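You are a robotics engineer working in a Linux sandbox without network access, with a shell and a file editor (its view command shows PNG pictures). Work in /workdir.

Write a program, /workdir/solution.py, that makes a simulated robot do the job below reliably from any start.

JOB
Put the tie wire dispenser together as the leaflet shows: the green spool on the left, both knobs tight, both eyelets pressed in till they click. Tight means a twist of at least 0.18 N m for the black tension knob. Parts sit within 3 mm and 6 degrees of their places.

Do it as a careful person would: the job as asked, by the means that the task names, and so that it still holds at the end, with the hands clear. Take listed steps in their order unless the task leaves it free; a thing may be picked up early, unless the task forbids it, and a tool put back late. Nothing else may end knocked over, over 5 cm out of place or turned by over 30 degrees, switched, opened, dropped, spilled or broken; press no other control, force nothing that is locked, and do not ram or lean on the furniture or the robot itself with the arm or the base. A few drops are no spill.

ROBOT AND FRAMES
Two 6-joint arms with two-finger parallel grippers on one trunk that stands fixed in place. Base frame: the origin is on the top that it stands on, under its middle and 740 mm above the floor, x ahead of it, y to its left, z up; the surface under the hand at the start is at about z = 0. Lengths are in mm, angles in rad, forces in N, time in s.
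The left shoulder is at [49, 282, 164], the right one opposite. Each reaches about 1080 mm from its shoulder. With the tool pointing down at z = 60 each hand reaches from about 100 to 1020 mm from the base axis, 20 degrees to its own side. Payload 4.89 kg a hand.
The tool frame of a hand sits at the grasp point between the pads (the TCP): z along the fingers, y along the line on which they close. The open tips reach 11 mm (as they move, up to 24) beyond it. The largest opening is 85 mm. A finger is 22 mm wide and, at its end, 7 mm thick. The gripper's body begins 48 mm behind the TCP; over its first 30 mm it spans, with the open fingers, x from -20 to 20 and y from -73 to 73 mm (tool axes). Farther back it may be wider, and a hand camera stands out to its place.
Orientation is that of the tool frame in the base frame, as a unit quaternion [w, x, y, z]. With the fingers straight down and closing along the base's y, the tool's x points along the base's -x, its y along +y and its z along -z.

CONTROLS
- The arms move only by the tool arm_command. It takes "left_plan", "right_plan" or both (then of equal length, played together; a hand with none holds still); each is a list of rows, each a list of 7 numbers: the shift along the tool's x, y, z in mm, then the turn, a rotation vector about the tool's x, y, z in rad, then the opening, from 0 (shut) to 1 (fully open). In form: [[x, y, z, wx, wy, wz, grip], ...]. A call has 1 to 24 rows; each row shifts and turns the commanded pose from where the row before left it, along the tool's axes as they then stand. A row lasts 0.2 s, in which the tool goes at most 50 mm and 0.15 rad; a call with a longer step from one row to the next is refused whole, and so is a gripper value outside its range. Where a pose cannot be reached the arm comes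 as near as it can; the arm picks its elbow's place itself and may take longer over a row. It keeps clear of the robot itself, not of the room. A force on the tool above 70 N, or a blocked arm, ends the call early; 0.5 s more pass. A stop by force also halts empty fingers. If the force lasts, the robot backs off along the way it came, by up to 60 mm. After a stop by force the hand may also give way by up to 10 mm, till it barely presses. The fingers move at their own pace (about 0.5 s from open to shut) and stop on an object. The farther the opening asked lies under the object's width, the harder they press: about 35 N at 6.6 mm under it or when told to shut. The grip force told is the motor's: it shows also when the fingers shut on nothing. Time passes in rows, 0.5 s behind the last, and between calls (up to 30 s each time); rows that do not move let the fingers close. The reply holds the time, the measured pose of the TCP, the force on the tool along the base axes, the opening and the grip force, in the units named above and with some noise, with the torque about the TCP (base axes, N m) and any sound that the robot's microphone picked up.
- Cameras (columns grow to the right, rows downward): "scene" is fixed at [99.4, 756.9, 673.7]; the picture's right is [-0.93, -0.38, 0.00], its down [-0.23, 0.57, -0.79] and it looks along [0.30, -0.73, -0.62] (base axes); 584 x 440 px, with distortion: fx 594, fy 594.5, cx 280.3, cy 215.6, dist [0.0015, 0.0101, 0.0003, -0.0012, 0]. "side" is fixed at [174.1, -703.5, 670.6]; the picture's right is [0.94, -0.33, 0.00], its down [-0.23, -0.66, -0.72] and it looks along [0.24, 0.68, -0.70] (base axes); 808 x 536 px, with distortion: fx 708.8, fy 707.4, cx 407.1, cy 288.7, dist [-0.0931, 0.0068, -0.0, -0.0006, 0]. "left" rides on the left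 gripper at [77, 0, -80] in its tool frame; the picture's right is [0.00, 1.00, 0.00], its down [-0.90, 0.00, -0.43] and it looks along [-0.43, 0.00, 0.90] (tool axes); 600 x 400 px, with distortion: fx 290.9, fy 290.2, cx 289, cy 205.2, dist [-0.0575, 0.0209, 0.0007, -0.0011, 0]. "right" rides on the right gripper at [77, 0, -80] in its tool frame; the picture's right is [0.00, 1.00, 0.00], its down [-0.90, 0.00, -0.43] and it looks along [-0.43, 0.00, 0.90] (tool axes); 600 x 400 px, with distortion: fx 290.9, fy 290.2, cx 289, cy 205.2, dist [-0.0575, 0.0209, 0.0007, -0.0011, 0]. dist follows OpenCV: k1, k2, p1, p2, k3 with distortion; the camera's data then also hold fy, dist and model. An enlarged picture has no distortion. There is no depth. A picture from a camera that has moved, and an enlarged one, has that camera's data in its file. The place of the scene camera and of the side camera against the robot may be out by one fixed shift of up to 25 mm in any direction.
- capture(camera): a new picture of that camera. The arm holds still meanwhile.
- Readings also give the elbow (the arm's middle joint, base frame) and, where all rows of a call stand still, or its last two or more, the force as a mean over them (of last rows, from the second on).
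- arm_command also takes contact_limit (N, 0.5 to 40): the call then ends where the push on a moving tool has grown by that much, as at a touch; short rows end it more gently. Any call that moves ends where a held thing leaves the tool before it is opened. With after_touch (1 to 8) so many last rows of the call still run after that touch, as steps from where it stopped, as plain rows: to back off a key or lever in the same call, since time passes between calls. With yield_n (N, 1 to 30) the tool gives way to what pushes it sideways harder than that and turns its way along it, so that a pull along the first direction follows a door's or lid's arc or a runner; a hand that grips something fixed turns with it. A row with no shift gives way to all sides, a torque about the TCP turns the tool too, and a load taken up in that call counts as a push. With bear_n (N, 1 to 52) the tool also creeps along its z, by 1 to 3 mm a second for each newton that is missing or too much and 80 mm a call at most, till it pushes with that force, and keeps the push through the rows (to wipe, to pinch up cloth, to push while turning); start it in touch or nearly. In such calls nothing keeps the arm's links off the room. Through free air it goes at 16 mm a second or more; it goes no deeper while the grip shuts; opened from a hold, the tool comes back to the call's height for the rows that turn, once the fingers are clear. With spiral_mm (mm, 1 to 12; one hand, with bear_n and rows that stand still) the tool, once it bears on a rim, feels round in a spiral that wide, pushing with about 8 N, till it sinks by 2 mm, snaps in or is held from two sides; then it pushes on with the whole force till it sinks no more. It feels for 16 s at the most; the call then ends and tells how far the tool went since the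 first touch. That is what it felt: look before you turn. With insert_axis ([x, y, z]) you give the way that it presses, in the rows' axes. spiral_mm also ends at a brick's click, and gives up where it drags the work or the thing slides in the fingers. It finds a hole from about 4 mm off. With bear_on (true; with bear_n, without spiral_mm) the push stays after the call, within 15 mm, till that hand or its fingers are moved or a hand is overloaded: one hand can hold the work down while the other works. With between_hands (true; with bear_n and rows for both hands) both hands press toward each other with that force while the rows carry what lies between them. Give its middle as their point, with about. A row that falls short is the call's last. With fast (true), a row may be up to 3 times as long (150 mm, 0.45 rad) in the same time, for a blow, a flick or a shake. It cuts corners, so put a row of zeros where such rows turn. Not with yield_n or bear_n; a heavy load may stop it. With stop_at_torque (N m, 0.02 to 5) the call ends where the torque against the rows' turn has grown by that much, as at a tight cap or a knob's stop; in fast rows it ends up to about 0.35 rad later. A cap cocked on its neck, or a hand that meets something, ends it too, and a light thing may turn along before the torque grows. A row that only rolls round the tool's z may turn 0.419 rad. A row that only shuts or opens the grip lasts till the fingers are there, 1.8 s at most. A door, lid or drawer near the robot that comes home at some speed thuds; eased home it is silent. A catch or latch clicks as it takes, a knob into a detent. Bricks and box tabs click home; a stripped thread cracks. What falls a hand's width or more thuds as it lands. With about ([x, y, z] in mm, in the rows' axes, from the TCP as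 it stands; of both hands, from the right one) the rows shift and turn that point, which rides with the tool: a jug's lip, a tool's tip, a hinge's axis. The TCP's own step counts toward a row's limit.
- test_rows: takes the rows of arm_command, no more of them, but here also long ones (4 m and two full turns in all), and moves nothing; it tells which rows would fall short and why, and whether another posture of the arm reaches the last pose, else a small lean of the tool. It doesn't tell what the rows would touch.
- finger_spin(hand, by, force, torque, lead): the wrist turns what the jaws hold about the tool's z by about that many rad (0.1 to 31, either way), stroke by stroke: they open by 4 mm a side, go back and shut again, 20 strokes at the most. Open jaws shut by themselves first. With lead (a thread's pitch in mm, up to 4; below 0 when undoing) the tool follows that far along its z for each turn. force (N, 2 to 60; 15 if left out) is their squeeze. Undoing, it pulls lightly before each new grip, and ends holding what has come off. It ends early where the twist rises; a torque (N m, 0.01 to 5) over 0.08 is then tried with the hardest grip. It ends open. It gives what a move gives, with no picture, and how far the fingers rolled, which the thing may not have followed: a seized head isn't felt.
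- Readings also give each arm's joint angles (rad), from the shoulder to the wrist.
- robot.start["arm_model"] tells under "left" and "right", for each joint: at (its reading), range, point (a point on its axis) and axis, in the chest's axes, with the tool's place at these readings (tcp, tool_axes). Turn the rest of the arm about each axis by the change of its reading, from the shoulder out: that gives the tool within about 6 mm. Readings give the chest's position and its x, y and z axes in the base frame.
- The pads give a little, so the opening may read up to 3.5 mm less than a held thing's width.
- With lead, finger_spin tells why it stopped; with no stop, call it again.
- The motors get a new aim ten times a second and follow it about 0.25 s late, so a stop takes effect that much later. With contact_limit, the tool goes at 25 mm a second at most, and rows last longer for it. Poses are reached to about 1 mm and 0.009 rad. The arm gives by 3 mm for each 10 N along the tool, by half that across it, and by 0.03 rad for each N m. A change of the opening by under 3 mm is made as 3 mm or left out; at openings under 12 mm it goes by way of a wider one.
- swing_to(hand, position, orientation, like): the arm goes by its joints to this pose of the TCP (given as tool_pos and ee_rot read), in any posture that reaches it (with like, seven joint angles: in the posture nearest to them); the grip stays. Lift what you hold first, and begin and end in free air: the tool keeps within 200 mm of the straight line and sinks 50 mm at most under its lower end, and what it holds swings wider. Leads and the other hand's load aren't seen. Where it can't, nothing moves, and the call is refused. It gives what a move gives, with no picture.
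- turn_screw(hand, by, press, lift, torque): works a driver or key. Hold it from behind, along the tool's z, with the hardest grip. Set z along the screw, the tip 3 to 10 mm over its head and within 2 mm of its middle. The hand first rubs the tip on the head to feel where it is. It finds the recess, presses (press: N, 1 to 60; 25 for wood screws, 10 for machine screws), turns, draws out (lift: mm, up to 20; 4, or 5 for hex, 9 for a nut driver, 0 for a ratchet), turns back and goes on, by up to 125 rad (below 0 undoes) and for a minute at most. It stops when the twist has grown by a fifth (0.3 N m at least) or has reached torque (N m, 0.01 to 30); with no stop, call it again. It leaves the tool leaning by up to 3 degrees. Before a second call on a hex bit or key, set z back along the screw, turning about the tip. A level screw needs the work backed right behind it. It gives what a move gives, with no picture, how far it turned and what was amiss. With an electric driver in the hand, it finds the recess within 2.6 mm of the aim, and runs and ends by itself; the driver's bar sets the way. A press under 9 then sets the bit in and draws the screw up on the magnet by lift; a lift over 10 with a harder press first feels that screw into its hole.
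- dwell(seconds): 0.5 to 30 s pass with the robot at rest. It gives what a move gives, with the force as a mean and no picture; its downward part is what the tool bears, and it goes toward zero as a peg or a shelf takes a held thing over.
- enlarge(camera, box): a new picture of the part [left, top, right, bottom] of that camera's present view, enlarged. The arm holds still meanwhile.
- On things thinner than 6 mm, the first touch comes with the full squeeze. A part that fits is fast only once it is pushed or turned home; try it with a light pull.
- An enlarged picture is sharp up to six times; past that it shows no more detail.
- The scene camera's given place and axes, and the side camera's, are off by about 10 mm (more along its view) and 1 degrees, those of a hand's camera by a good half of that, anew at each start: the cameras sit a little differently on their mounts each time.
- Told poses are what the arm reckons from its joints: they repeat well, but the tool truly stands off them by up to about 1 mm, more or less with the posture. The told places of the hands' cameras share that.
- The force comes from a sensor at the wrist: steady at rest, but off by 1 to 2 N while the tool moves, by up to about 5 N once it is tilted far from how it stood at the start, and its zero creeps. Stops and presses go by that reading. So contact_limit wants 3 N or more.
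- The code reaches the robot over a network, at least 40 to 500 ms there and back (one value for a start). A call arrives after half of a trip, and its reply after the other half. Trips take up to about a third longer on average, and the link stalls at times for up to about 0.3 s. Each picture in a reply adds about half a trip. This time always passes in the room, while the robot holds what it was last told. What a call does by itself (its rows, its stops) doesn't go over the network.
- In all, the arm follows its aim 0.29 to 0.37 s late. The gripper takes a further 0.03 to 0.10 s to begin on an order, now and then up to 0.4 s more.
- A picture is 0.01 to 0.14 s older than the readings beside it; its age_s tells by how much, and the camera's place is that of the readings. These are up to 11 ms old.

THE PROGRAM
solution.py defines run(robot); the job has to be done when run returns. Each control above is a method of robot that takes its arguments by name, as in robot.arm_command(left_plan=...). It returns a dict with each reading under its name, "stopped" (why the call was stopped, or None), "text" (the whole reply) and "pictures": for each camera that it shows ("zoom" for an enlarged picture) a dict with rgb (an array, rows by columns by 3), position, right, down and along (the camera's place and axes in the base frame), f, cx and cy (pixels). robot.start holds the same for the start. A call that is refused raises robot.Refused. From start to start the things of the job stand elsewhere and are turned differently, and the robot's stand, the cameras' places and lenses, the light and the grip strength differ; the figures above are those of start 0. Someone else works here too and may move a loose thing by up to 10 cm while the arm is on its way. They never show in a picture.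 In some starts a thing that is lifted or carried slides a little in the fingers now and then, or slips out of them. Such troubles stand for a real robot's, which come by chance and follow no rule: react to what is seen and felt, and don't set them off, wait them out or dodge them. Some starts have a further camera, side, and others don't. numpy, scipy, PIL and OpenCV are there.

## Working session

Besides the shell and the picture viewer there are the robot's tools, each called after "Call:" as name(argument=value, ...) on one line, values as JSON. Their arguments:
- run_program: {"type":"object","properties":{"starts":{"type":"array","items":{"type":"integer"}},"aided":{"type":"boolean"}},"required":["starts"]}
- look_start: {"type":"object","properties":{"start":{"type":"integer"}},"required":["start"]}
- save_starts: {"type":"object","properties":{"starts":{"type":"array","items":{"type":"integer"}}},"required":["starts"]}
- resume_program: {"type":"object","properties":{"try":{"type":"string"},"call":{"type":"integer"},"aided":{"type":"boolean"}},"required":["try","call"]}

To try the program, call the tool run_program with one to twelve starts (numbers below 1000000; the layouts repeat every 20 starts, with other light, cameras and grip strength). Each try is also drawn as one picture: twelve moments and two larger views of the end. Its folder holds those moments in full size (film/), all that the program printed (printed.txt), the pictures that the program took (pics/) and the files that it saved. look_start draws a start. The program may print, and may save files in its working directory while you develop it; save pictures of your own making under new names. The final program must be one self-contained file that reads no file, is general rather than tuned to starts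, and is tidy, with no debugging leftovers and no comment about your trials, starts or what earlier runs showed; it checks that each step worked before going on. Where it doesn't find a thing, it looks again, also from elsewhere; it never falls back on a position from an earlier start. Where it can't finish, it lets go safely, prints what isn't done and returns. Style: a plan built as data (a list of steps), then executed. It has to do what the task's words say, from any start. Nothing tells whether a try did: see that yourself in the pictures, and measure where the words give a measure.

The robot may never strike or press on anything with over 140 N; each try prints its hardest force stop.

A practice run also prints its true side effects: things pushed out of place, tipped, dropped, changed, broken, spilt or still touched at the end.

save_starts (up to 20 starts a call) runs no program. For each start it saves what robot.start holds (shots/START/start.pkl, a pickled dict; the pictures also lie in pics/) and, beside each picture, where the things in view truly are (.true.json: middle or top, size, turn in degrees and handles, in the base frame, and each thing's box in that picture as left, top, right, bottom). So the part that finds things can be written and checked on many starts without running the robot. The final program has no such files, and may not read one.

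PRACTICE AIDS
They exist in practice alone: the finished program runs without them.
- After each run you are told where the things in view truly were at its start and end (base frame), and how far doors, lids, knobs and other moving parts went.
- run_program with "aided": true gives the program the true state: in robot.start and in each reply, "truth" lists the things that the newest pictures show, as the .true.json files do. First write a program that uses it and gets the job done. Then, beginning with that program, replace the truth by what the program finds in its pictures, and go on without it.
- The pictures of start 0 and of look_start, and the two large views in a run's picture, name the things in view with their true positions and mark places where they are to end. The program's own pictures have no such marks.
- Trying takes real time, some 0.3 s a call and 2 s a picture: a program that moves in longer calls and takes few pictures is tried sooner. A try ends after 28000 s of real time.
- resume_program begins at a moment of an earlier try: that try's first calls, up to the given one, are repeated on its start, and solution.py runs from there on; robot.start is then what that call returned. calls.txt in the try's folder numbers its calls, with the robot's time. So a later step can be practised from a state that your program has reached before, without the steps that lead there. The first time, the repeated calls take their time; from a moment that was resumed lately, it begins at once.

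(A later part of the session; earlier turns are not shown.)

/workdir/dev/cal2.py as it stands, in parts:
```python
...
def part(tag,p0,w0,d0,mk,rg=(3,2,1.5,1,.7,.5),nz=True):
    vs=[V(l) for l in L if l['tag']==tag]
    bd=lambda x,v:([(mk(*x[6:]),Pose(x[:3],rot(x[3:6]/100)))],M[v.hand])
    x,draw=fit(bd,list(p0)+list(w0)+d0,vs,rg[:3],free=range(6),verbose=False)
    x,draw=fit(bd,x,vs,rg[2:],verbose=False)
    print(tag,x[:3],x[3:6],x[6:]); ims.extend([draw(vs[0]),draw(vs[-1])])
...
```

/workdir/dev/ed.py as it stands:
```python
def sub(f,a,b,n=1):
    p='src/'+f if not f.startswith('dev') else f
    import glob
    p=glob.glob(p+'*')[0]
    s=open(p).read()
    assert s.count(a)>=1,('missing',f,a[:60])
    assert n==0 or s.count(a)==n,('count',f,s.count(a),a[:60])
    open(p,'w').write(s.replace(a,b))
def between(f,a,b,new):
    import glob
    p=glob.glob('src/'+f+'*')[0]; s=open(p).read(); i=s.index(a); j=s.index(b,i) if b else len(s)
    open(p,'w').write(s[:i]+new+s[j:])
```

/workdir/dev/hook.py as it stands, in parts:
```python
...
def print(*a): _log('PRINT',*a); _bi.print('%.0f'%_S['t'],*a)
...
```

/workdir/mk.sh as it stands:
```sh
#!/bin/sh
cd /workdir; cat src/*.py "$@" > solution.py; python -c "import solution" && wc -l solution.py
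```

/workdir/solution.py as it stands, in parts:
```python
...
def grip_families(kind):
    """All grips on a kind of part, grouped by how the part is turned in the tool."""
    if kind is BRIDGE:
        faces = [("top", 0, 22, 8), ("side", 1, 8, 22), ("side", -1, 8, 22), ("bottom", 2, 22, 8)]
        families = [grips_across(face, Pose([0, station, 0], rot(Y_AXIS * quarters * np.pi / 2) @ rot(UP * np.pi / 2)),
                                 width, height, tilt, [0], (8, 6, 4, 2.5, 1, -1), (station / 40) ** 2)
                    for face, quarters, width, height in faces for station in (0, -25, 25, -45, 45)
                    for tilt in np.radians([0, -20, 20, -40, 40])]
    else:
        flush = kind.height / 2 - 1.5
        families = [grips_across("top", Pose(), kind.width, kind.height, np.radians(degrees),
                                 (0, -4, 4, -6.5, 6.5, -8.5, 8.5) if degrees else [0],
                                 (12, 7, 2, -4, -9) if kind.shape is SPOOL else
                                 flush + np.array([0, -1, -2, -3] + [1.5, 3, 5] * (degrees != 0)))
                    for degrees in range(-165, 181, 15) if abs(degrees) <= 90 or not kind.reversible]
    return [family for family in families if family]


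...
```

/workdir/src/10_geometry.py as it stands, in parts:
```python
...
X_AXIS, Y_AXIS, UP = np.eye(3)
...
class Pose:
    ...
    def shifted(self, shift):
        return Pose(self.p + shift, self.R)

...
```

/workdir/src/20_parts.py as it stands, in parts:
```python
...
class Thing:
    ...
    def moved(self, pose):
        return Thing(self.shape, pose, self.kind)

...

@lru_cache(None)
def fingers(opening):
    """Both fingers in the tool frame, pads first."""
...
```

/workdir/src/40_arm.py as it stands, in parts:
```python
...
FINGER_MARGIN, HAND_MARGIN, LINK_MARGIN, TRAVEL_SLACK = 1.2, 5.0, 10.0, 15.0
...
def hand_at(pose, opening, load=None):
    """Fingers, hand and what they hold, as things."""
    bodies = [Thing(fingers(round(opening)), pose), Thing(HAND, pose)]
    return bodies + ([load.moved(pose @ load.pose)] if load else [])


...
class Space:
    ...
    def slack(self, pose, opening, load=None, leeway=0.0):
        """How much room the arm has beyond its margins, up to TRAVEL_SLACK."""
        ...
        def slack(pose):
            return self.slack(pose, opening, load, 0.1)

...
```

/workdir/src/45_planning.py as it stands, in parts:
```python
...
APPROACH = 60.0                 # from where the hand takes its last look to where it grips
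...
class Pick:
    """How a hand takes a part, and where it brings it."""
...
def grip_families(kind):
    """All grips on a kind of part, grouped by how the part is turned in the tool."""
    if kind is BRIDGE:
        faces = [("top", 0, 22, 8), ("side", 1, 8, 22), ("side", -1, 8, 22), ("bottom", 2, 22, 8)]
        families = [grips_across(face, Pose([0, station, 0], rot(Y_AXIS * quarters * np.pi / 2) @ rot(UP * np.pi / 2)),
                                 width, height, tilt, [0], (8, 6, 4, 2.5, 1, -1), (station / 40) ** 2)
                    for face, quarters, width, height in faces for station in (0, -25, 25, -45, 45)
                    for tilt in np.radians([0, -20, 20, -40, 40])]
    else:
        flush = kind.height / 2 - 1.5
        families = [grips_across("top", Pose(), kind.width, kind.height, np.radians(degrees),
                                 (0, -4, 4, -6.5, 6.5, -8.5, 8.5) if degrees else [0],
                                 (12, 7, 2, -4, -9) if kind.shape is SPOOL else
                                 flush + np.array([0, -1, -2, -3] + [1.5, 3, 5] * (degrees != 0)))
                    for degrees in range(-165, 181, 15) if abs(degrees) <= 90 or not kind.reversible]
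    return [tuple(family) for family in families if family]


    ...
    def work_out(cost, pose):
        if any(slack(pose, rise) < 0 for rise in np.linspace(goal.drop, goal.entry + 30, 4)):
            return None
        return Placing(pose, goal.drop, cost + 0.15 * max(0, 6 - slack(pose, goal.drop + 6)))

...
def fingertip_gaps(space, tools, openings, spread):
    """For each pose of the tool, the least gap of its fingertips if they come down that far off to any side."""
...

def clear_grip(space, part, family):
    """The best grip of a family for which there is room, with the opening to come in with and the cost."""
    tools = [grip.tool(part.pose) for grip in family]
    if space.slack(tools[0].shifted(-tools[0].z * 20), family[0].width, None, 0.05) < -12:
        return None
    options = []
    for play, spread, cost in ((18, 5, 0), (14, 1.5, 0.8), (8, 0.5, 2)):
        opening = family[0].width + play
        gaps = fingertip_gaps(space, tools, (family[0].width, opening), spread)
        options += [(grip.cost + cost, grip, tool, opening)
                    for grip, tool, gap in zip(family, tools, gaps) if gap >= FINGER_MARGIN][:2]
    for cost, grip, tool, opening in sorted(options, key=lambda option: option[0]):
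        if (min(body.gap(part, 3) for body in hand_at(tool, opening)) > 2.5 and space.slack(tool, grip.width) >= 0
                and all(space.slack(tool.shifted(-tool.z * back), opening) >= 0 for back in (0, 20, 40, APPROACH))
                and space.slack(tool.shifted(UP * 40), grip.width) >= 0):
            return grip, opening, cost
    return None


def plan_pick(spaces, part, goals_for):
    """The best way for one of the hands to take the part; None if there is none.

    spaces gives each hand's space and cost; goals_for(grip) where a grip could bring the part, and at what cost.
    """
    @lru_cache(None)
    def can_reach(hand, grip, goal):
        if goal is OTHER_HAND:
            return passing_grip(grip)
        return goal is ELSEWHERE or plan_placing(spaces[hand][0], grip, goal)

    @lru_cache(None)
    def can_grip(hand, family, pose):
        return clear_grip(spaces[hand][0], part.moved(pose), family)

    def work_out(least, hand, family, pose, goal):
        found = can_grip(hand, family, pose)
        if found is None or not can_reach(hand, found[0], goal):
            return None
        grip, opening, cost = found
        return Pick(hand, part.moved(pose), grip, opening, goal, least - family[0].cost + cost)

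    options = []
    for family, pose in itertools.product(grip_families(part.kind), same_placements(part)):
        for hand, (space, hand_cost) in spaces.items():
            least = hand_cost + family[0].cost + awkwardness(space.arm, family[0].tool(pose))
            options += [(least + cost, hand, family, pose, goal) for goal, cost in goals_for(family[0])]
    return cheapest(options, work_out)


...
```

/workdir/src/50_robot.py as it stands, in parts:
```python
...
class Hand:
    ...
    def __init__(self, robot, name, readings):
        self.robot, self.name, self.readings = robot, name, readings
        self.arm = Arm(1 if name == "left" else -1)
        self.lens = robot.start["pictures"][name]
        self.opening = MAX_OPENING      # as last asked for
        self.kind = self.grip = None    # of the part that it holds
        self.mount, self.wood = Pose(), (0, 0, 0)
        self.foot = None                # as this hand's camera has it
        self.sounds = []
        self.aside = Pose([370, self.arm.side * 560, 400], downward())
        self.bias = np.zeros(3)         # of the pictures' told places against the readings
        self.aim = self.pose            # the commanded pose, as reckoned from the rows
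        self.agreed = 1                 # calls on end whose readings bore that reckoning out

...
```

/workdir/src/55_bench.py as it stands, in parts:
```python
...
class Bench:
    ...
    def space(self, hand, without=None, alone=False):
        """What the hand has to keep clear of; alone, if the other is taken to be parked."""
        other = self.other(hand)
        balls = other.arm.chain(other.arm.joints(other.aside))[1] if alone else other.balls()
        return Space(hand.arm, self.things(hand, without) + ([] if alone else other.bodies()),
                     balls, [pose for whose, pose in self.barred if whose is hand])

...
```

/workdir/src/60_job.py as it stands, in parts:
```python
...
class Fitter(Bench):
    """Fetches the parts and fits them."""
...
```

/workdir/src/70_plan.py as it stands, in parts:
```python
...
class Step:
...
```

```bash
cd /workdir; python - <<'E'
exec(open('dev/ed.py').read())
between('45','def clear_grip(','def plan_pick(','''def clear_grips(space, part, family):
    """Grips of a family for which there is room, the best first, with the opening to come in with and the cost."""
    tools = [grip.tool(part.pose) for grip in family]
    if space.slack(tools[0].shifted(-tools[0].z * 20), family[0].width, None, 0.05) < -12:
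        return
    options, failures = [], 0
    for play, spread, cost in ((18, 5, 0), (14, 1.5, 0.8), (8, 0.5, 2)):
        opening = family[0].width + play
        gaps = fingertip_gaps(space, tools, (family[0].width, opening), spread)
        options += [(grip.cost + cost, grip, tool, opening)
                    for grip, tool, gap in zip(family, tools, gaps) if gap >= FINGER_MARGIN]
    for cost, grip, tool, opening in sorted(options, key=lambda option: option[0]):
        if (min(body.gap(part, 3) for body in hand_at(tool, opening)) > 2.5 and space.slack(tool, grip.width) >= 0
                and all(space.slack(tool.shifted(-tool.z * back), opening) >= 0 for back in (0, 20, 40, APPROACH))
                and space.slack(tool.shifted(UP * 40), grip.width) >= 0):
            yield grip, opening, cost
        elif (failures := failures + 1) == 6:
            return


''')
between('45','''    @lru_cache(None)
    def can_grip''','''    options = []
    for family, pose in itertools.product(grip_families''','''    def work_out(least, hand, family, pose, goal):
        for grip, opening, cost in itertools.islice(clear_grips(spaces[hand][0], part.moved(pose), family), 8):
            if can_reach(hand, grip, goal):
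                return Pick(hand, part.moved(pose), grip, opening, goal, least - family[0].cost + cost)
        return None

''')
sub('45','    return [tuple(family) for family in families if family]','    return [family for family in families if family]')
E
(python dev/p1.py 0 1 2 3 4 5 6 7 8 9 > /tmp/a.txt 2>&1 &  python dev/p1.py 10 11 12 13 14 15 16 17 18 19 > /tmp/b.txt 2>&1; wait); grep -hv handy /tmp/a.txt /tmp/b.txt | grep -v "direct [0-3]\." | cut -c1-150
```

```text
0 right knob starte [ 203. -318.   16.] tilt 56   tau 59 lean 25 gc 0.2 play 18 cost 6.3 drop 0 stage 0.8s
0 left eyelet set i [ 416. -257.   23.] tilt 89   tau 59 lean 29 gc 0.3 play 18 cost 6.6 drop 0 stage 5.0s
0 left eyelet set i [ 315. -170.   26.] tilt 0   tau 0 lean 0 gc 0.1 play 18 cost 0.1 drop 0 direct 5.3s
0 rows 556 cpu 10
1 rows 438 cpu 4
2 left knob started [ 137. -285.   11.] tilt 0   tau 45 lean 45 gc 0.1 play 18 cost 5.3 drop 0 stage 1.5s
2 right knob starte [ 180. -361.   25.] tilt 0   tau -29 lean 29 gc 0.0 play 18 cost 4.8 drop 0 stage 1.0s
2 right eyelet set  [ 290. -416.   26.] tilt 0   tau 14 lean 14 gc 0.0 play 18 cost 3.3 drop 0 stage 0.7s
2 rows 664 cpu 9
3 right knob starte [ 154. -221.   16.] tilt 59   tau 59 lean 12 gc 0.1 play 18 cost 5.7 drop 1 stage 1.4s
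3 rows 494 cpu 8
4 left knob started [ 213. -278.   25.] tilt 0   tau 14 lean 14 gc 0.0 play 18 cost 3.3 drop 0 stage 0.7s
4 right knob starte [ 215. -367.   25.] tilt 0   tau 29 lean 29 gc 0.0 play 18 cost 4.0 drop 0 stage 0.8s
      NO ROUTE away
4 guide bridge      [ 440. -371.   41.] tilt 66 l side tau 20 lean 34 gc 0.4 play 18 cost 4.0 drop 0 pass [300. 150. 250.] st 31 -25 1.4s
4 rows 654 cpu 11
5 left knob started [ 224. -268.   25.] tilt 0   tau 14 lean 14 gc 0.0 play 18 cost 3.3 drop 0 stage 0.7s
5 guide bridge      [ 410. -346.   31.] tilt 74 l side tau 20 lean 27 gc 0.2 play 18 cost 3.5 drop 0 pass [ 370. -150.  250.] st 6 -45 0.5s
5 rows 536 cpu 7
6 left brake pad    [155. 354.  14.] tilt 29   tau 75 lean 50 gc 1.0 play 18 cost 14.1 drop 0 ELSEWHERE 2.4s
6 right knob starte [ 153. -305.   16.] tilt 55   tau -59 lean 25 gc 0.2 play 18 cost 13.7 drop 0 ELSEWHERE 2.8s
6 right knob starte [ 225. -170.   30.] tilt 55   tau -29 lean 25 gc 0.0 play 18 cost 3.9 drop 0 stage 3.4s
6 rows 701 cpu 11
7 right knob starte [ 224. -260.   25.] tilt 0   tau 14 lean 14 gc 0.0 play 18 cost 3.3 drop 0 stage 0.5s
7 guide bridge      [ 278. -437.   21.] tilt 82 l side tau 20 lean 25 gc 0.0 play 18 cost 3.3 drop 0 pass [300. 150. 250.] st 6 -45 1.0s
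7 left eyelet set i [ 344. -183.   23.] tilt 89   tau 59 lean 29 gc 0.3 play 18 cost 6.1 drop 0 stage 4.8s
7 left eyelet set i [ 315. -190.   26.] tilt 0   tau 0 lean 0 gc 0.1 play 18 cost 0.1 drop 0 direct 5.1s
7 rows 620 cpu 11
8 right brake pad   [342. 167.  18.] tilt 0   tau 14 lean 14 gc 1.0 play 18 cost 1.8 drop 12 direct 8.9s
8 right knob starte [ 186. -239.   11.] tilt 0   tau 14 lean 14 gc 0.2 play 18 cost 3.5 drop 0 stage 0.5s
8 guide bridge      [ 485. -305.   26.] tilt 83 l side tau 0 lean 6 gc 0.4 play 18 cost 3.5 drop 0 pass [370. 150. 250.] st 25 -25 0.5s
8 rows 525 cpu 13
9 guide bridge      [ 481. -326.   41.] tilt 65 l side tau 20 lean 30 gc 0.9 play 18 cost 4.4 drop 0 pass [300. 150. 250.] st 32 -25 1.5s
9 rows 564 cpu 8
10 right knob starte [ 196. -317.   11.] tilt 0   tau -29 lean 29 gc 0.2 play 18 cost 4.8 drop 0 stage 1.1s
10 rows 582 cpu 9
11 left thrust colla [199. 120.  13.] tilt 89   tau -90 lean 14 gc 1.0 play 14 cost 14.0 drop 0 ELSEWHERE 6.7s
11 left thrust colla [375. 230.  27.] tilt 89   tau -45 lean 44 gc 0.0 play 18 cost 2.3 drop 6 direct 7.3s
11 right knob starte [ 201. -312.   14.] tilt 28   tau 45 lean 30 gc 0.5 play 18 cost 5.4 drop 0 stage 0.7s
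11 guide bridge      [ 463. -357.   41.] tilt 65 l side tau 0 lean 23 gc 0.9 play 18 cost 4.2 drop 0 pass [ 370. -150.  250.] st -25 25 1.0s
11 rows 634 cpu 14
12 rows 485 cpu 7
13 left knob started [ 142. -227.   11.] tilt 0   tau 29 lean 29 gc 0.1 play 18 cost 4.1 drop 0 stage 1.3s
13 right knob starte [ 198. -309.   25.] tilt 0   tau 29 lean 29 gc 0.0 play 18 cost 4.0 drop 0 stage 1.0s
13 right eyelet set  [ 252. -319.   26.] tilt 0   tau 14 lean 14 gc 0.0 play 18 cost 3.3 drop 0 stage 0.5s
13 rows 551 cpu 11
14 left knob started [ 202. -166.   14.] tilt 27   tau 14 lean 20 gc 0.1 play 18 cost 3.8 drop 0 stage 0.7s
14 right knob starte [ 254. -302.   25.] tilt 0   tau 14 lean 14 gc 0.1 play 18 cost 3.3 drop 0 stage 0.8s
14 guide bridge      [ 301. -415.   23.] tilt 81 l side tau 0 lean 11 gc 0.4 play 18 cost 3.5 drop 0 pass [370.   0. 250.] st 25 -25 0.9s
14 rows 609 cpu 7
15 guide bridge      [ 471. -308.   41.] tilt 66 l side tau 20 lean 32 gc 0.4 play 18 cost 4.0 drop 0 pass [ 370. -150.  250.] st 31 -25 1.0s
15 rows 533 cpu 8
16 left knob started [ 176. -217.   11.] tilt 0   tau 14 lean 14 gc 0.0 play 18 cost 3.3 drop 0 stage 0.5s
16 right knob starte [ 234. -296.   25.] tilt 0   tau 14 lean 14 gc 0.0 play 18 cost 3.3 drop 0 stage 0.6s
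16 rows 514 cpu 7
17 left knob started [ 141. -222.   11.] tilt 0   tau 29 lean 29 gc 0.0 play 18 cost 4.0 drop 0 stage 1.2s
17 right knob starte [ 132. -286.   11.] tilt 0   tau 45 lean 45 gc 0.1 play 18 cost 5.3 drop 0 stage 2.0s
17 guide bridge      [ 437. -418.   26.] tilt 83 l side tau 0 lean 6 gc 0.4 play 18 cost 3.5 drop 0 pass [370.   0. 250.] st 25 -25 1.1s
17 rows 639 cpu 10
18 left knob started [ 193. -259.   11.] tilt 0   tau 14 lean 14 gc 0.1 play 18 cost 3.7 drop 0 stage 0.8s
18 right knob starte [ 190. -321.   11.] tilt 0   tau 29 lean 29 gc 0.0 play 18 cost 4.0 drop 0 stage 0.7s
18 rows 545 cpu 7
19 right knob starte [ 229. -287.   25.] tilt 0   tau 14 lean 14 gc 0.0 play 18 cost 3.3 drop 0 stage 0.5s
19 rows 536 cpu 6
```

```bash
cd /workdir; cat > dev/lim.py <<'E'
_LIMIT=1000
ATTEMPTS=3
_co=carry_out
def carry_out(f,step,t):
    if not _co(f,step,t):
        print('SKIPPING',step.name); _co(f,Step('let go',Fitter.recover),t)
    return True
E
./mk.sh dev/hook.py dev/lim.py
```

```text
2026 solution.py
```

Call:
run_program(starts=[1,4,0], aided=true)

```text
start 1: the program ran to its end; ended at 1000 s after 663 calls; force stops 0; side effects: ties knob1 is still touched; picture: runs/014_start1/film.png
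truly, at the start (base frame, mm): wire guide bridge middle [514.0, -344.0, 29.0], turned 72.0 degrees; cork brake pad middle [205.0, 300.0, 14.0], turned 60.0 degrees; green wire spool middle [496.0, 434.0, 39.0], turned -180.0 degrees; blue thrust collar middle [194.0, 170.0, 6.0], turned -32.0 degrees; cork brake pad middle [232.0, 35.0, 19.0], turned -111.0 degrees; bare wire spool middle [466.0, 230.0, 39.0], turned -70.0 degrees; blue thrust collar middle [344.0, 410.0, 20.0], turned -69.0 degrees; black tension knob middle [262.0, -189.0, 22.0], turned -34.0 degrees; white guide eyelet middle [312.0, -131.0, 23.0], turned 66.0 degrees; black tension knob middle [294.0, -266.0, 22.0], turned 151.0 degrees; white guide eyelet middle [407.0, -295.0, 23.0], turned 77.0 degrees; tie wire leaflet middle [642.0, 74.0, 133.0], turned -90.0 degrees; red dispenser foot middle [375.0, 30.0, 62.0], turned -90.0 degrees; tie wire work board middle [365.0, 30.0, 14.0], turned -90.0 degrees; orange work t-shirt middle [354.0, 608.0, 40.0], its own corners (two of the hem, then the upper outer ends) [[357.0, 726.0, 7.0], [365.0, 590.0, 1.0], [247.0, 707.0, 5.0], [420.0, 687.0, 1.0]], the middle of its top edge [334.0, 479.0, 10.0], 13% lying open
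truly, at the end (base frame, mm): wire guide bridge middle [514.0, -344.0, 29.0], turned 72.0 degrees; cork brake pad middle [402.0, -18.0, 34.0], turned 45.0 degrees; green wire spool middle [401.0, 78.0, 64.0], turned 140.0 degrees; blue thrust collar middle [401.0, 78.0, 95.0], turned -61.0 degrees; cork brake pad middle [401.0, 78.0, 34.0], turned -80.0 degrees; bare wire spool middle [402.0, -18.0, 64.0], turned -108.0 degrees; blue thrust collar middle [401.0, -18.0, 95.0], turned -139.0 degrees; black tension knob middle [262.0, -189.0, 22.0], turned -34.0 degrees; white guide eyelet middle [312.0, -131.0, 23.0], turned 66.0 degrees; black tension knob middle [401.0, 78.0, 109.0], turned -38.0 degrees; white guide eyelet middle [407.0, -295.0, 23.0], turned 77.0 degrees; red dispenser foot middle [375.0, 30.0, 62.0], turned -90.0 degrees; tie wire work board middle [365.0, 30.0, 14.0], turned -90.0 degrees; tie wire leaflet middle [642.0, 74.0, 133.0], turned -90.0 degrees; orange work t-shirt middle [354.0, 608.0, 40.0], its own corners (two of the hem, then the upper outer ends) [[357.0, 726.0, 7.0], [365.0, 590.0, 1.0], [247.0, 707.0, 5.0], [420.0, 687.0, 1.0]], the middle of its top edge [334.0, 479.0, 10.0], 13% lying open
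1000 dev time limit

start 4: the program ran to its end; ended at 1001 s after 681 calls; force stops 0; side effects: ties knob1 is still touched; picture: runs/014_start4/film.png
truly, at the start (base frame, mm): wire guide bridge middle [426.0, -353.0, 30.0], turned -145.0 degrees; cork brake pad middle [178.0, 291.0, 19.0], turned 144.0 degrees; green wire spool middle [444.0, 298.0, 39.0], turned -132.0 degrees; blue thrust collar middle [176.0, 232.0, 20.0], turned -21.0 degrees; cork brake pad middle [189.0, 374.0, 19.0], turned -153.0 degrees; bare wire spool middle [389.0, 129.0, 39.0], turned 104.0 degrees; blue thrust collar middle [260.0, 325.0, 20.0], turned -168.0 degrees; black tension knob middle [213.0, -278.0, 22.0], turned -22.0 degrees; white guide eyelet middle [302.0, -220.0, 23.0], turned 35.0 degrees; black tension knob middle [215.0, -367.0, 22.0], turned -49.0 degrees; white guide eyelet middle [306.0, -407.0, 23.0], turned 144.0 degrees; tie wire leaflet middle [597.0, 92.0, 133.0], turned -91.0 degrees; red dispenser foot middle [325.0, -20.0, 62.0], turned -90.0 degrees; tie wire work board middle [315.0, -20.0, 14.0], turned -90.0 degrees
truly, at the end (base frame, mm): wire guide bridge middle [411.0, -335.0, 30.0], turned -167.0 degrees; cork brake pad middle [352.0, -68.0, 34.0], turned 134.0 degrees; green wire spool middle [352.0, 28.0, 64.0], turned -177.0 degrees; blue thrust collar middle [352.0, 28.0, 95.0], turned -43.0 degrees; cork brake pad middle [351.0, 28.0, 34.0], turned 61.0 degrees; bare wire spool middle [353.0, -68.0, 64.0], turned 90.0 degrees; blue thrust collar middle [353.0, -68.0, 95.0], turned 137.0 degrees; white guide eyelet middle [302.0, -220.0, 23.0], turned 35.0 degrees; black tension knob middle [351.0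, 28.0, 109.0], turned 157.0 degrees; white guide eyelet middle [306.0, -407.0, 23.0], turned 144.0 degrees; red dispenser foot middle [325.0, -20.0, 62.0], turned -89.0 degrees; tie wire work board middle [315.0, -20.0, 14.0], turned -90.0 degrees; tie wire leaflet middle [597.0, 92.0, 133.0], turned -91.0 degrees; orange work t-shirt middle [304.0, 558.0, 40.0], its own corners (two of the hem, then the upper outer ends) [[307.0, 676.0, 7.0], [315.0, 540.0, 1.0], [197.0, 657.0, 5.0], [370.0, 637.0, 1.0]], the middle of its top edge [284.0, 429.0, 10.0], 13% lying open
192 left brake pad: the brake pad doesn't go in
1001 dev time limit

start 0: the program ran to its end; ended at 1002 s after 733 calls; force stops 0; side effects: none; picture: runs/014_start0/film.png
truly, at the start (base frame, mm): wire guide bridge middle [441.0, -330.0, 43.0], turned 173.0 degrees; cork brake pad middle [343.0, 210.0, 19.0], turned 18.0 degrees; green wire spool middle [469.0, 384.0, 39.0], turned 143.0 degrees; blue thrust collar middle [206.0, 305.0, 13.0], turned -90.0 degrees; cork brake pad middle [315.0, 297.0, 19.0], turned -16.0 degrees; bare wire spool middle [424.0, 212.0, 39.0], turned -23.0 degrees; blue thrust collar middle [267.0, 133.0, 20.0], turned 63.0 degrees; black tension knob middle [189.0, -202.0, 8.0], turned -110.0 degrees; white guide eyelet middle [413.0, -256.0, 23.0], turned -95.0 degrees; black tension knob middle [205.0, -318.0, 14.0], turned 121.0 degrees; white guide eyelet middle [323.0, -277.0, 23.0], turned 83.0 degrees; tie wire leaflet middle [633.0, 64.0, 133.0], turned -92.0 degrees; red dispenser foot middle [375.0, 30.0, 62.0], turned -90.0 degrees; tie wire work board middle [365.0, 30.0, 14.0], turned -90.0 degrees
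truly, at the end (base frame, mm): wire guide bridge middle [441.0, -330.0, 43.0], turned 173.0 degrees; cork brake pad middle [402.0, 78.0, 34.0], turned 16.0 degrees; green wire spool middle [402.0, 78.0, 64.0], turned 103.0 degrees; blue thrust collar middle [401.0, 78.0, 95.0], turned -102.0 degrees; cork brake pad middle [402.0, -19.0, 34.0], turned -56.0 degrees; bare wire spool middle [402.0, -19.0, 64.0], turned -51.0 degrees; blue thrust collar middle [402.0, -19.0, 95.0], turned 48.0 degrees; black tension knob middle [189.0, -202.0, 8.0], turned -110.0 degrees; white guide eyelet middle [413.0, -256.0, 23.0], turned -95.0 degrees; black tension knob middle [401.0, 78.0, 109.0], turned -50.0 degrees; white guide eyelet middle [323.0, -277.0, 23.0], turned 83.0 degrees; red dispenser foot middle [375.0, 30.0, 62.0], turned -90.0 degrees; tie wire work board middle [365.0, 30.0, 14.0], turned -90.0 degrees; tie wire leaflet middle [633.0, 64.0, 133.0], turned -92.0 degrees; orange work t-shirt middle [354.0, 608.0, 40.0], its own corners (two of the hem, then the upper outer ends) [[357.0, 726.0, 7.0], [365.0, 590.0, 1.0], [247.0, 707.0, 5.0], [420.0, 687.0, 1.0]], the middle of its top edge [334.0, 479.0, 10.0], 13% lying open
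1002 dev time limit
```

```bash
cd /workdir; n=$(grep -n "> put_in right <seat tension" runs/014_start1/log.txt | head -1 | cut -d: -f1); sed -n "$n,+95p" runs/014_start1/log.txt | cut -c1-190 | sed 's/stopped in row/STOP/; s/the commanded pose//'
```

```text
 294.4   > put_in right <seat tension knob +48>
 294.4    > carry right <goal [402.7  78.3 112.9]>
 294.4     > hover right <goal [402.7  78.3 112.9]>
 294.4      > travel right [378.6  69.2 156.3] z[-0.  0. -1.]
 300.7       c257 R 24  [388.5   5.7 161.4] F [-0.2  0.  -1.6] Tz 0.010 w 31.9 g 23.4 j6 -2.33   
 302.4       c258 R 5  [379.   68.7 155.9] F [ 1.1 -0.5 -0.9] Tz 0.030 w 31.9 g 23.7 j6 -2.74   
 302.4     < hover <placing [402.7  78.3 112.9] drop 0>
 302.4     > measure_load right
 302.4      #073 fit_held <tension knob [379.   69.  136.5] z[0.002 0.    1.   ]> -> <tension knob [378.9  68.9 136.9] z[0.012 0.004 1.   ]> m 0.87 err [-1.2 -0.1  0.3] tilt 1/0  0.2s
 302.4     < measure_load 0.01
 302.4    < carry <placing [402.7  78.3 112.9] drop 0>
 302.4    > measure_dispenser right <seat tension knob +48>
 302.4     #074 refit <thing [374.7  30.6  15.7] z[ 0. -0.  1.]> -> <thing [375.5  30.9  15.7] z[ 0. -0.  1.]> m 0.65   0.2s
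 302.4    < measure_dispenser [375.5  30.9  15.7] z[ 0. -0.  1.]
 304.2    c261 R 2  [403.5  78.3 156.2] F [-0.1  0.3 -0.9] Tz 0.000 w 31.9 g 23.4 j6 -2.75   
 305.1    c262 R 1  [402.4  78.7 144.6] F [ 0.7  0.3 -0.5] Tz 0.020 w 31.9 g 23.4 j6 -2.76   
 306.4    c263 R 4 {'contact_limit': 5.5} [401.6  78.1 138.3] F [-2.2 -1.7 -0.4] Tz 0.010 w 31.9 g 23.7 j6 -2.76  STOP 4 (right hand): the force on the tool changed by as much as w
 306.4   > start_thread right
 308.2    c264 R 5 {'bear_n': 4.5} [401.9  78.8 138. ] F [-2.1  0.8  2.5] Tz 0.040 w 31.9 g 23.6 j6 -1.16   
 310.0    c265 R 5 {'bear_n': 4.5} [402.7  78.4 137.7] F [-2.1 -4.8  4.7] Tz 0.050 w 31.9 g 23.3 j6 0.44   
 311.8    c266 R 5 {'bear_n': 4.5} [402.2  77.6 137.4] F [-2.5 -3.2  3.5] Tz 0.030 w 31.9 g 23.7 j6 2.04   
 313.4    c267 R 5  [402.2  77.6 137.4] F [-1.  -2.5 -3.6] Tz 0.000 w 31.9 g 23.5 j6 2.04   
 314.3    c268 R 1  [402.2  77.6 137.4] F [-1.6 -3.1  0.5] Tz 0.000 w 31.9 g 23.5 j6 2.04   
 314.3   > let_go right 53.00
 315.8    c269 R 1  [402.2  77.6 137.3] F [ 0.1  0.3 -0.6] Tz 0.000 w 44.1 g 0.1 j6 2.04   
 317.3    c270 R 4  [402.8  78.5 190.7] F [ 0.2  0.1 -1.8] Tz -0.010 w 44.1 g 0.1 j6 2.04   
 317.3   > confirm right <seat tension knob +48>
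 317.3    #075 refit <tension knob [402.8  78.9 117.2] z[ 0. -0.  1.]> -> <tension knob [402.2  78.5 119.1] z[ 0. -0.  1.]> m 0.87 err [0.2 0.5 1.5] tilt 0/0  0.0s
 317.3  > tighten <seat tension knob +48>
 317.3   > stand_over <seat tension knob +48> -2.80 43.60 75
 317.3    > travel right [402.8  78.9 188.2] z[ 0.  0. -1.] 43.60
 323.8     c273 R 24  [403.1  78.7 188.6] F [ 0.2  0.3 -0.5] Tz 0.010 w 44.1 g 0.2 j6 -1.02   
 327.4     c274 R 15  [402.8  78.  187.1] F [1.  0.6 0. ] Tz 0.000 w 44.1 g 0.0 j6 -2.81   
 327.4    > measure_dispenser right <seat tension knob +48>
 327.4     #076 refit <thing [375.5  30.9  15.7] z[ 0. -0.  1.]> -> <thing [376.4  31.3  15.9] z[ 0. -0.  1.]> m 0.72   0.2s
 327.4    < measure_dispenser [376.4  31.3  15.9] z[ 0. -0.  1.]
 327.4   < stand_over [right, [403.7  79.3 113.4] z[ 0.  0. -1.]]
 328.9   c276 R 2  [403.   78.5 155.2] F [ 1.   0.5 -0.6] Tz 0.020 w 44.1 g 0.0 j6 -2.80   
 330.6   c277 R 5 {'contact_limit': 6.0} [403.   78.6 134.5] F [ 0.2 -0.3  0. ] Tz 0.020 w 44.1 g 0.1 j6 -2.80   
 331.6   c278 R 2  [403.   78.7 134.6] F [0.4 0.2 0.1] Tz 0.020 w 44.1 g 0.1 j6 -2.80   
 335.5   c279 R 14 {'stop_at_torque': 0.11} [402.3  78.8 133.4] F [-3.7 -1.6  2.8] Tz 0.040 w 31.2 g 17.2 j6 2.40   
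 340.1   c280 R 15  [403.5  78.7 133.2] F [ 0.4 -0.4 -0.4] Tz 0.000 w 43.1 g 0.1 j6 -2.80   
 341.2   c281 R 2  [403.6  78.7 133.3] F [ 0.2 -0.6 -0.8] Tz 0.000 w 43.1 g 0.1 j6 -2.80   
 345.1   c282 R 14 {'stop_at_torque': 0.11} [402.4  79.3 132.5] F [-3.1  2.9 -0.9] Tz 0.020 w 31.2 g 17.8 j6 2.40   
 349.4   c283 R 15  [403.5  78.7 133.1] F [ 0.9 -0.2 -1.4] Tz 0.000 w 43.1 g 0.1 j6 -2.81   
 350.6   c284 R 2  [403.5  78.7 133.1] F [ 0.8  0.1 -1.2] Tz 0.000 w 43.1 g 0.0 j6 -2.80   
 354.8   c285 R 14 {'stop_at_torque': 0.11} [402.5  79.3 132.1] F [-3.1  2.6  0.4] Tz 0.020 w 31.2 g 18.3 j6 2.40   
 359.1   c286 R 15  [403.3  78.5 132.8] F [ 0.4  0.2 -1. ] Tz 0.000 w 43.1 g 0.1 j6 -2.80   
 360.2   c287 R 2  [403.3  78.5 132.8] F [-0.1  0.5 -0.7] Tz 0.010 w 43.1 g 0.0 j6 -2.80   
 364.9   c288 R 14 {'stop_at_torque': 0.11} [402.2  79.2 132. ] F [-6.  -0.2  0. ] Tz 0.030 w 31.2 g 17.6 j6 2.40   
 369.2   c289 R 15  [403.4  78.7 132.6] F [ 0.7  0.2 -1. ] Tz 0.000 w 43.1 g 0.0 j6 -2.80   
 370.3   c290 R 2  [403.5  78.7 132.6] F [ 0.7  0.2 -0.6] Tz -0.010 w 43.1 g 0.0 j6 -2.80   
 375.0   c291 R 14 {'stop_at_torque': 0.11} [402.5  79.1 131.8] F [-4.9 -0.1 -0.6] Tz 0.020 w 31.2 g 17.4 j6 2.41   
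 379.3   c292 R 15  [403.1  78.6 132.3] F [ 0.2 -0.3 -0.9] Tz 0.020 w 43.1 g 0.0 j6 -2.81   
 380.4   c293 R 2  [403.1  78.6 132.3] F [ 0.1 -0.1 -1. ] Tz 0.010 w 43.1 g 0.0 j6 -2.81   
 384.3   c294 R 14 {'stop_at_torque': 0.11} [402.3  79.5 131.4] F [-3.5  2.3 -1. ] Tz 0.020 w 31.2 g 17.3 j6 2.40   
 388.6   c295 R 15  [403.6  78.6 132.2] F [ 0.1  0.9 -1.2] Tz 0.000 w 43.1 g 0.1 j6 -2.81   
 389.7   c296 R 2  [403.6  78.6 132.2] F [ 0.2  0.8 -1. ] Tz 0.000 w 43.1 g 0.1 j6 -2.81   
 394.0   c297 R 24 {'stop_at_torque': 0.11} [402.6  77.7 131.9] F [-1.3  0.6  0. ] Tz -0.090 w 31.2 g 18.0 j6 -1.28  STOP 14 (right hand): the torque grew by the amount asked; the 
 396.2   c298 R 6  [404.3  78.3 133.8] F [ 0.6 -0.9 -0.9] Tz 0.000 w 43.1 g 0.1 j6 -2.81   
 397.2   c299 R 2  [404.4  78.5 134.1] F [-0.1 -0.5 -0.9] Tz 0.000 w 43.1 g 0.1 j6 -2.81   
 400.4   c300 R 24 {'stop_at_torque': 0.26} [404.2  78.9 134.3] F [ 0.4  0.2 -1.1] Tz -0.080 w 31.2 g 24.1 j6 -2.63  STOP 7 (right hand): the torque grew by the amount asked; the c
 401.9   c301 R 3  [404.2  78.9 134.2] F [ 0.9  0.5 -0.9] Tz -0.010 w 43.5 g 0.1 j6 -2.80   
 403.0   c302 R 2  [404.2  78.9 134.2] F [ 0.5  0.8 -0.8] Tz -0.010 w 43.5 g 0.2 j6 -2.80   
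 405.4   c303 R 24 {'stop_at_torque': 0.26} [404.1  79.1 134.5] F [ 0.7  0.  -0.8] Tz -0.220 w 30.8 g 23.3 j6 -2.68  STOP 5 (right hand): the torque grew by the amount asked; the c
 406.9   c304 R 3  [404.1  79.  134.4] F [ 0.1  0.3 -1.2] Tz 0.000 w 44.5 g 0.1 j6 -2.80   
 408.0   c305 R 2  [404.1  79.  134.4] F [ 0.2  0.4 -1.2] Tz 0.000 w 44.5 g 0.0 j6 -2.80   
 410.5   c306 R 24 {'stop_at_torque': 0.26} [404.2  79.1 134.7] F [-0.1  0.  -1.3] Tz -0.220 w 30.8 g 22.7 j6 -2.67  STOP 5 (right hand): the torque grew by the amount asked; the c
 412.0   c307 R 3  [404.2  79.1 134.6] F [ 0.1  0.  -1.7] Tz 0.000 w 44.5 g 0.0 j6 -2.80   
 413.1   c308 R 2  [404.2  79.1 134.6] F [ 0.   0.3 -1.8] Tz 0.000 w 44.5 g 0.0 j6 -2.80   
 415.1   c309 R 24 {'stop_at_torque': 0.26} [403.7  78.9 134.7] F [ 0.6  0.2 -0.1] Tz -0.220 w 30.8 g 23.5 j6 -2.66  STOP 6 (right hand): the torque grew by the amount asked; the c
 416.6   c310 R 3  [403.7  78.9 134.7] F [ 0.9  0.2 -0.7] Tz 0.000 w 44.5 g 0.1 j6 -2.81   
 417.6   c311 R 2  [403.7  78.9 134.7] F [ 1.   0.3 -1. ] Tz 0.000 w 44.5 g 0.0 j6 -2.81   
 420.1   c312 R 24 {'stop_at_torque': 0.26} [403.8  78.9 134.8] F [ 0.7  0.5 -1. ] Tz -0.230 w 30.8 g 23.8 j6 -2.66  STOP 6 (right hand): the torque grew by the amount asked; the c
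 421.6   c313 R 3  [403.8  78.9 134.7] F [ 0.5 -0.2 -0.7] Tz 0.000 w 44.5 g 0.2 j6 -2.81   
 422.7   c314 R 2  [403.7  78.9 134.7] F [ 0.6 -0.2 -0.3] Tz 0.000 w 44.5 g 0.0 j6 -2.81   
 425.2   c315 R 24 {'stop_at_torque': 0.26} [403.9  79.  134.8] F [0.4 0.6 0. ] Tz -0.230 w 30.8 g 23.0 j6 -2.66  STOP 6 (right hand): the torque grew by the amount asked; the comm
 426.6   c316 R 3  [403.8  78.9 134.6] F [ 0.5  0.4 -1.7] Tz 0.000 w 44.5 g 0.1 j6 -2.81   
 427.7   c317 R 2  [403.9  78.9 134.6] F [ 0.6  0.4 -2.1] Tz 0.000 w 44.5 g 0.0 j6 -2.81   
 430.2   c318 R 24 {'stop_at_torque': 0.26} [403.9  79.  134.7] F [-0.1  0.2 -0.8] Tz -0.230 w 30.8 g 24.0 j6 -2.65  STOP 6 (right hand): the torque grew by the amount asked; the c
 431.7   c319 R 3  [403.9  79.  134.6] F [ 0.7  0.4 -0.6] Tz 0.010 w 44.5 g 0.1 j6 -2.81   
 432.8   c320 R 2  [403.9  79.  134.6] F [ 0.5  0.2 -1. ] Tz 0.020 w 44.5 g 0.1 j6 -2.81   
 435.4   c321 R 24 {'stop_at_torque': 0.26} [404.   79.  134.8] F [-0.1  0.6 -1.3] Tz -0.190 w 30.8 g 23.9 j6 -2.64  STOP 6 (right hand): the torque grew by the amount asked; the c
 436.9   c322 R 3  [404.   79.  134.7] F [ 0.4 -1.  -1. ] Tz 0.010 w 44.5 g 0.0 j6 -2.81   
 438.0   c323 R 2  [404.   79.  134.7] F [ 0.2 -0.7 -0.6] Tz 0.000 w 44.5 g 0.2 j6 -2.81   
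 440.6   c324 R 24 {'stop_at_torque': 0.26} [404.1  79.1 134.8] F [-0.4  0.8 -0.7] Tz -0.250 w 30.8 g 23.8 j6 -2.64  STOP 7 (right hand): the torque grew by the amount asked; the c
 442.0   c325 R 3  [404.1  79.1 134.7] F [ 0.7  0.2 -0.4] Tz 0.010 w 44.5 g 0.1 j6 -2.81   
 443.1   c326 R 2  [404.1  79.1 134.7] F [ 0.6 -0.2 -0.5] Tz 0.000 w 44.5 g 0.0 j6 -2.81   
 445.7   c327 R 24 {'stop_at_torque': 0.26} [403.8  79.  134.7] F [ 0.9 -0.4 -0.6] Tz -0.210 w 30.8 g 23.1 j6 -2.62  STOP 7 (right hand): the torque grew by the amount asked; the c
 447.2   c328 R 3  [403.8  79.1 134.7] F [ 0.2  0.4 -0.4] Tz -0.020 w 44.5 g 0.1 j6 -2.81   
 448.3   c329 R 2  [403.8  79.  134.7] F [ 0.7  0.4 -0.5] Tz -0.020 w 44.5 g 0.0 j6 -2.81   
 450.9   c330 R 24 {'stop_at_torque': 0.26} [403.9  79.2 134.8] F [-0.1 -0.1 -0.5] Tz -0.250 w 30.8 g 22.2 j6 -2.64  STOP 7 (right hand): the torque grew by the amount asked; the c
 452.3   c331 R 3  [403.9  79.2 134.7] F [-0.4  0.4 -1.1] Tz 0.020 w 44.5 g 0.1 j6 -2.81   
 453.4   c332 R 2  [403.9  79.2 134.7] F [-0.3  0.  -0.9] Tz 0.010 w 44.5 g 0.0 j6 -2.81   
 456.2   c333 R 24 {'stop_at_torque': 0.26} [403.8  79.2 134.7] F [ 0.8 -0.1 -0.3] Tz -0.220 w 30.8 g 24.0 j6 -2.62  STOP 7 (right hand): the torque grew by the amount asked; the c
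 457.7   c334 R 3  [403.8  79.2 134.7] F [ 0.1  0.3 -1. ] Tz 0.010 w 44.5 g 0.0 j6 -2.81   
```

```bash
cd /workdir; grep -m1 "c303" runs/014_start1/log.txt | cut -c100-; grep -l -i "spin" runs/00[2-7]*/solution.py; for d in runs/00[4-7]*; do echo $d; wc -l $d/printed.txt; done; grep -i -n -E "spin|twist|tz" runs/00[4-7]*/printed.txt | cut -c1-260 | head -50
```

```text
 g 23.3 j6 -2.68  stopped in row 5 (right hand): the torque grew by the amount asked; the commanded pose is now the measured one 
runs/007_start3/solution.py
runs/004_start0
1 runs/004_start0/printed.txt
runs/005_start0
64 runs/005_start0/printed.txt
runs/006_start0
0 runs/006_start0/printed.txt
runs/007_start3
0 runs/007_start3/printed.txt
```

```bash
cd /workdir; ls runs/006_start0 runs/007_start3; grep -n -B3 -A25 -i "def knob\|stop_at_torque" runs/006_start0/solution.py | head -70; grep -n -i -B3 -A10 "spin" runs/007_start3/solution.py | head -60
```

```text
runs/006_start0:
D.pkl
calls.txt
film
film.png
log.pkl
pics
printed.txt
solution.py

runs/007_start3:
calls.txt
film
film.png
log.pkl
log.txt
pics
printed.txt
solution.py
86-    r=b.call('arm_command',right_plan=[[0,0,0,0,0,0,b.grip[h]]]*4,bear_n=6); b.show(h,'bear'); print(r['text'].split('\n')[-1])
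87-    r=b.call('arm_command',right_plan=[[0,0,0,0,0,0.3,b.grip[h]]]*8,bear_n=6,stop_at_torque=0.15); b.show(h,'turn')
88-    for i in range(3):
89:        r=b.call('finger_spin',hand=h,by=25,force=15,torque=0.26,lead=1.25); b.show(h,'spin'); print(r['text'])
90-        print([t for t in r['truth'] if 'knob' in t['name']])
91-    rel(h,46)
92-    pick(h,[304,-325],22,np.radians(3+90),60); put(h,F+[-41.8,0],np.pi/2,45+4+46+tip(22),30+46+tip(22)-3,12); rel(h,34)
93-    pick(h,[243,-89],18,0,23); put(h,F+[-41.8,-48],np.pi/2,88+3+9+tip(18),88+2+tip(18)-3,6)
94-    for f in (8,14,20,28):
95-        r=b.call('arm_command',right_plan=[[0,0,0,0,0,0,b.grip[h]]]*5,bear_n=f); b.show(h,'bear')
96-    print(r['text'])
97-    rel(h,30)
98-    b.save()
```

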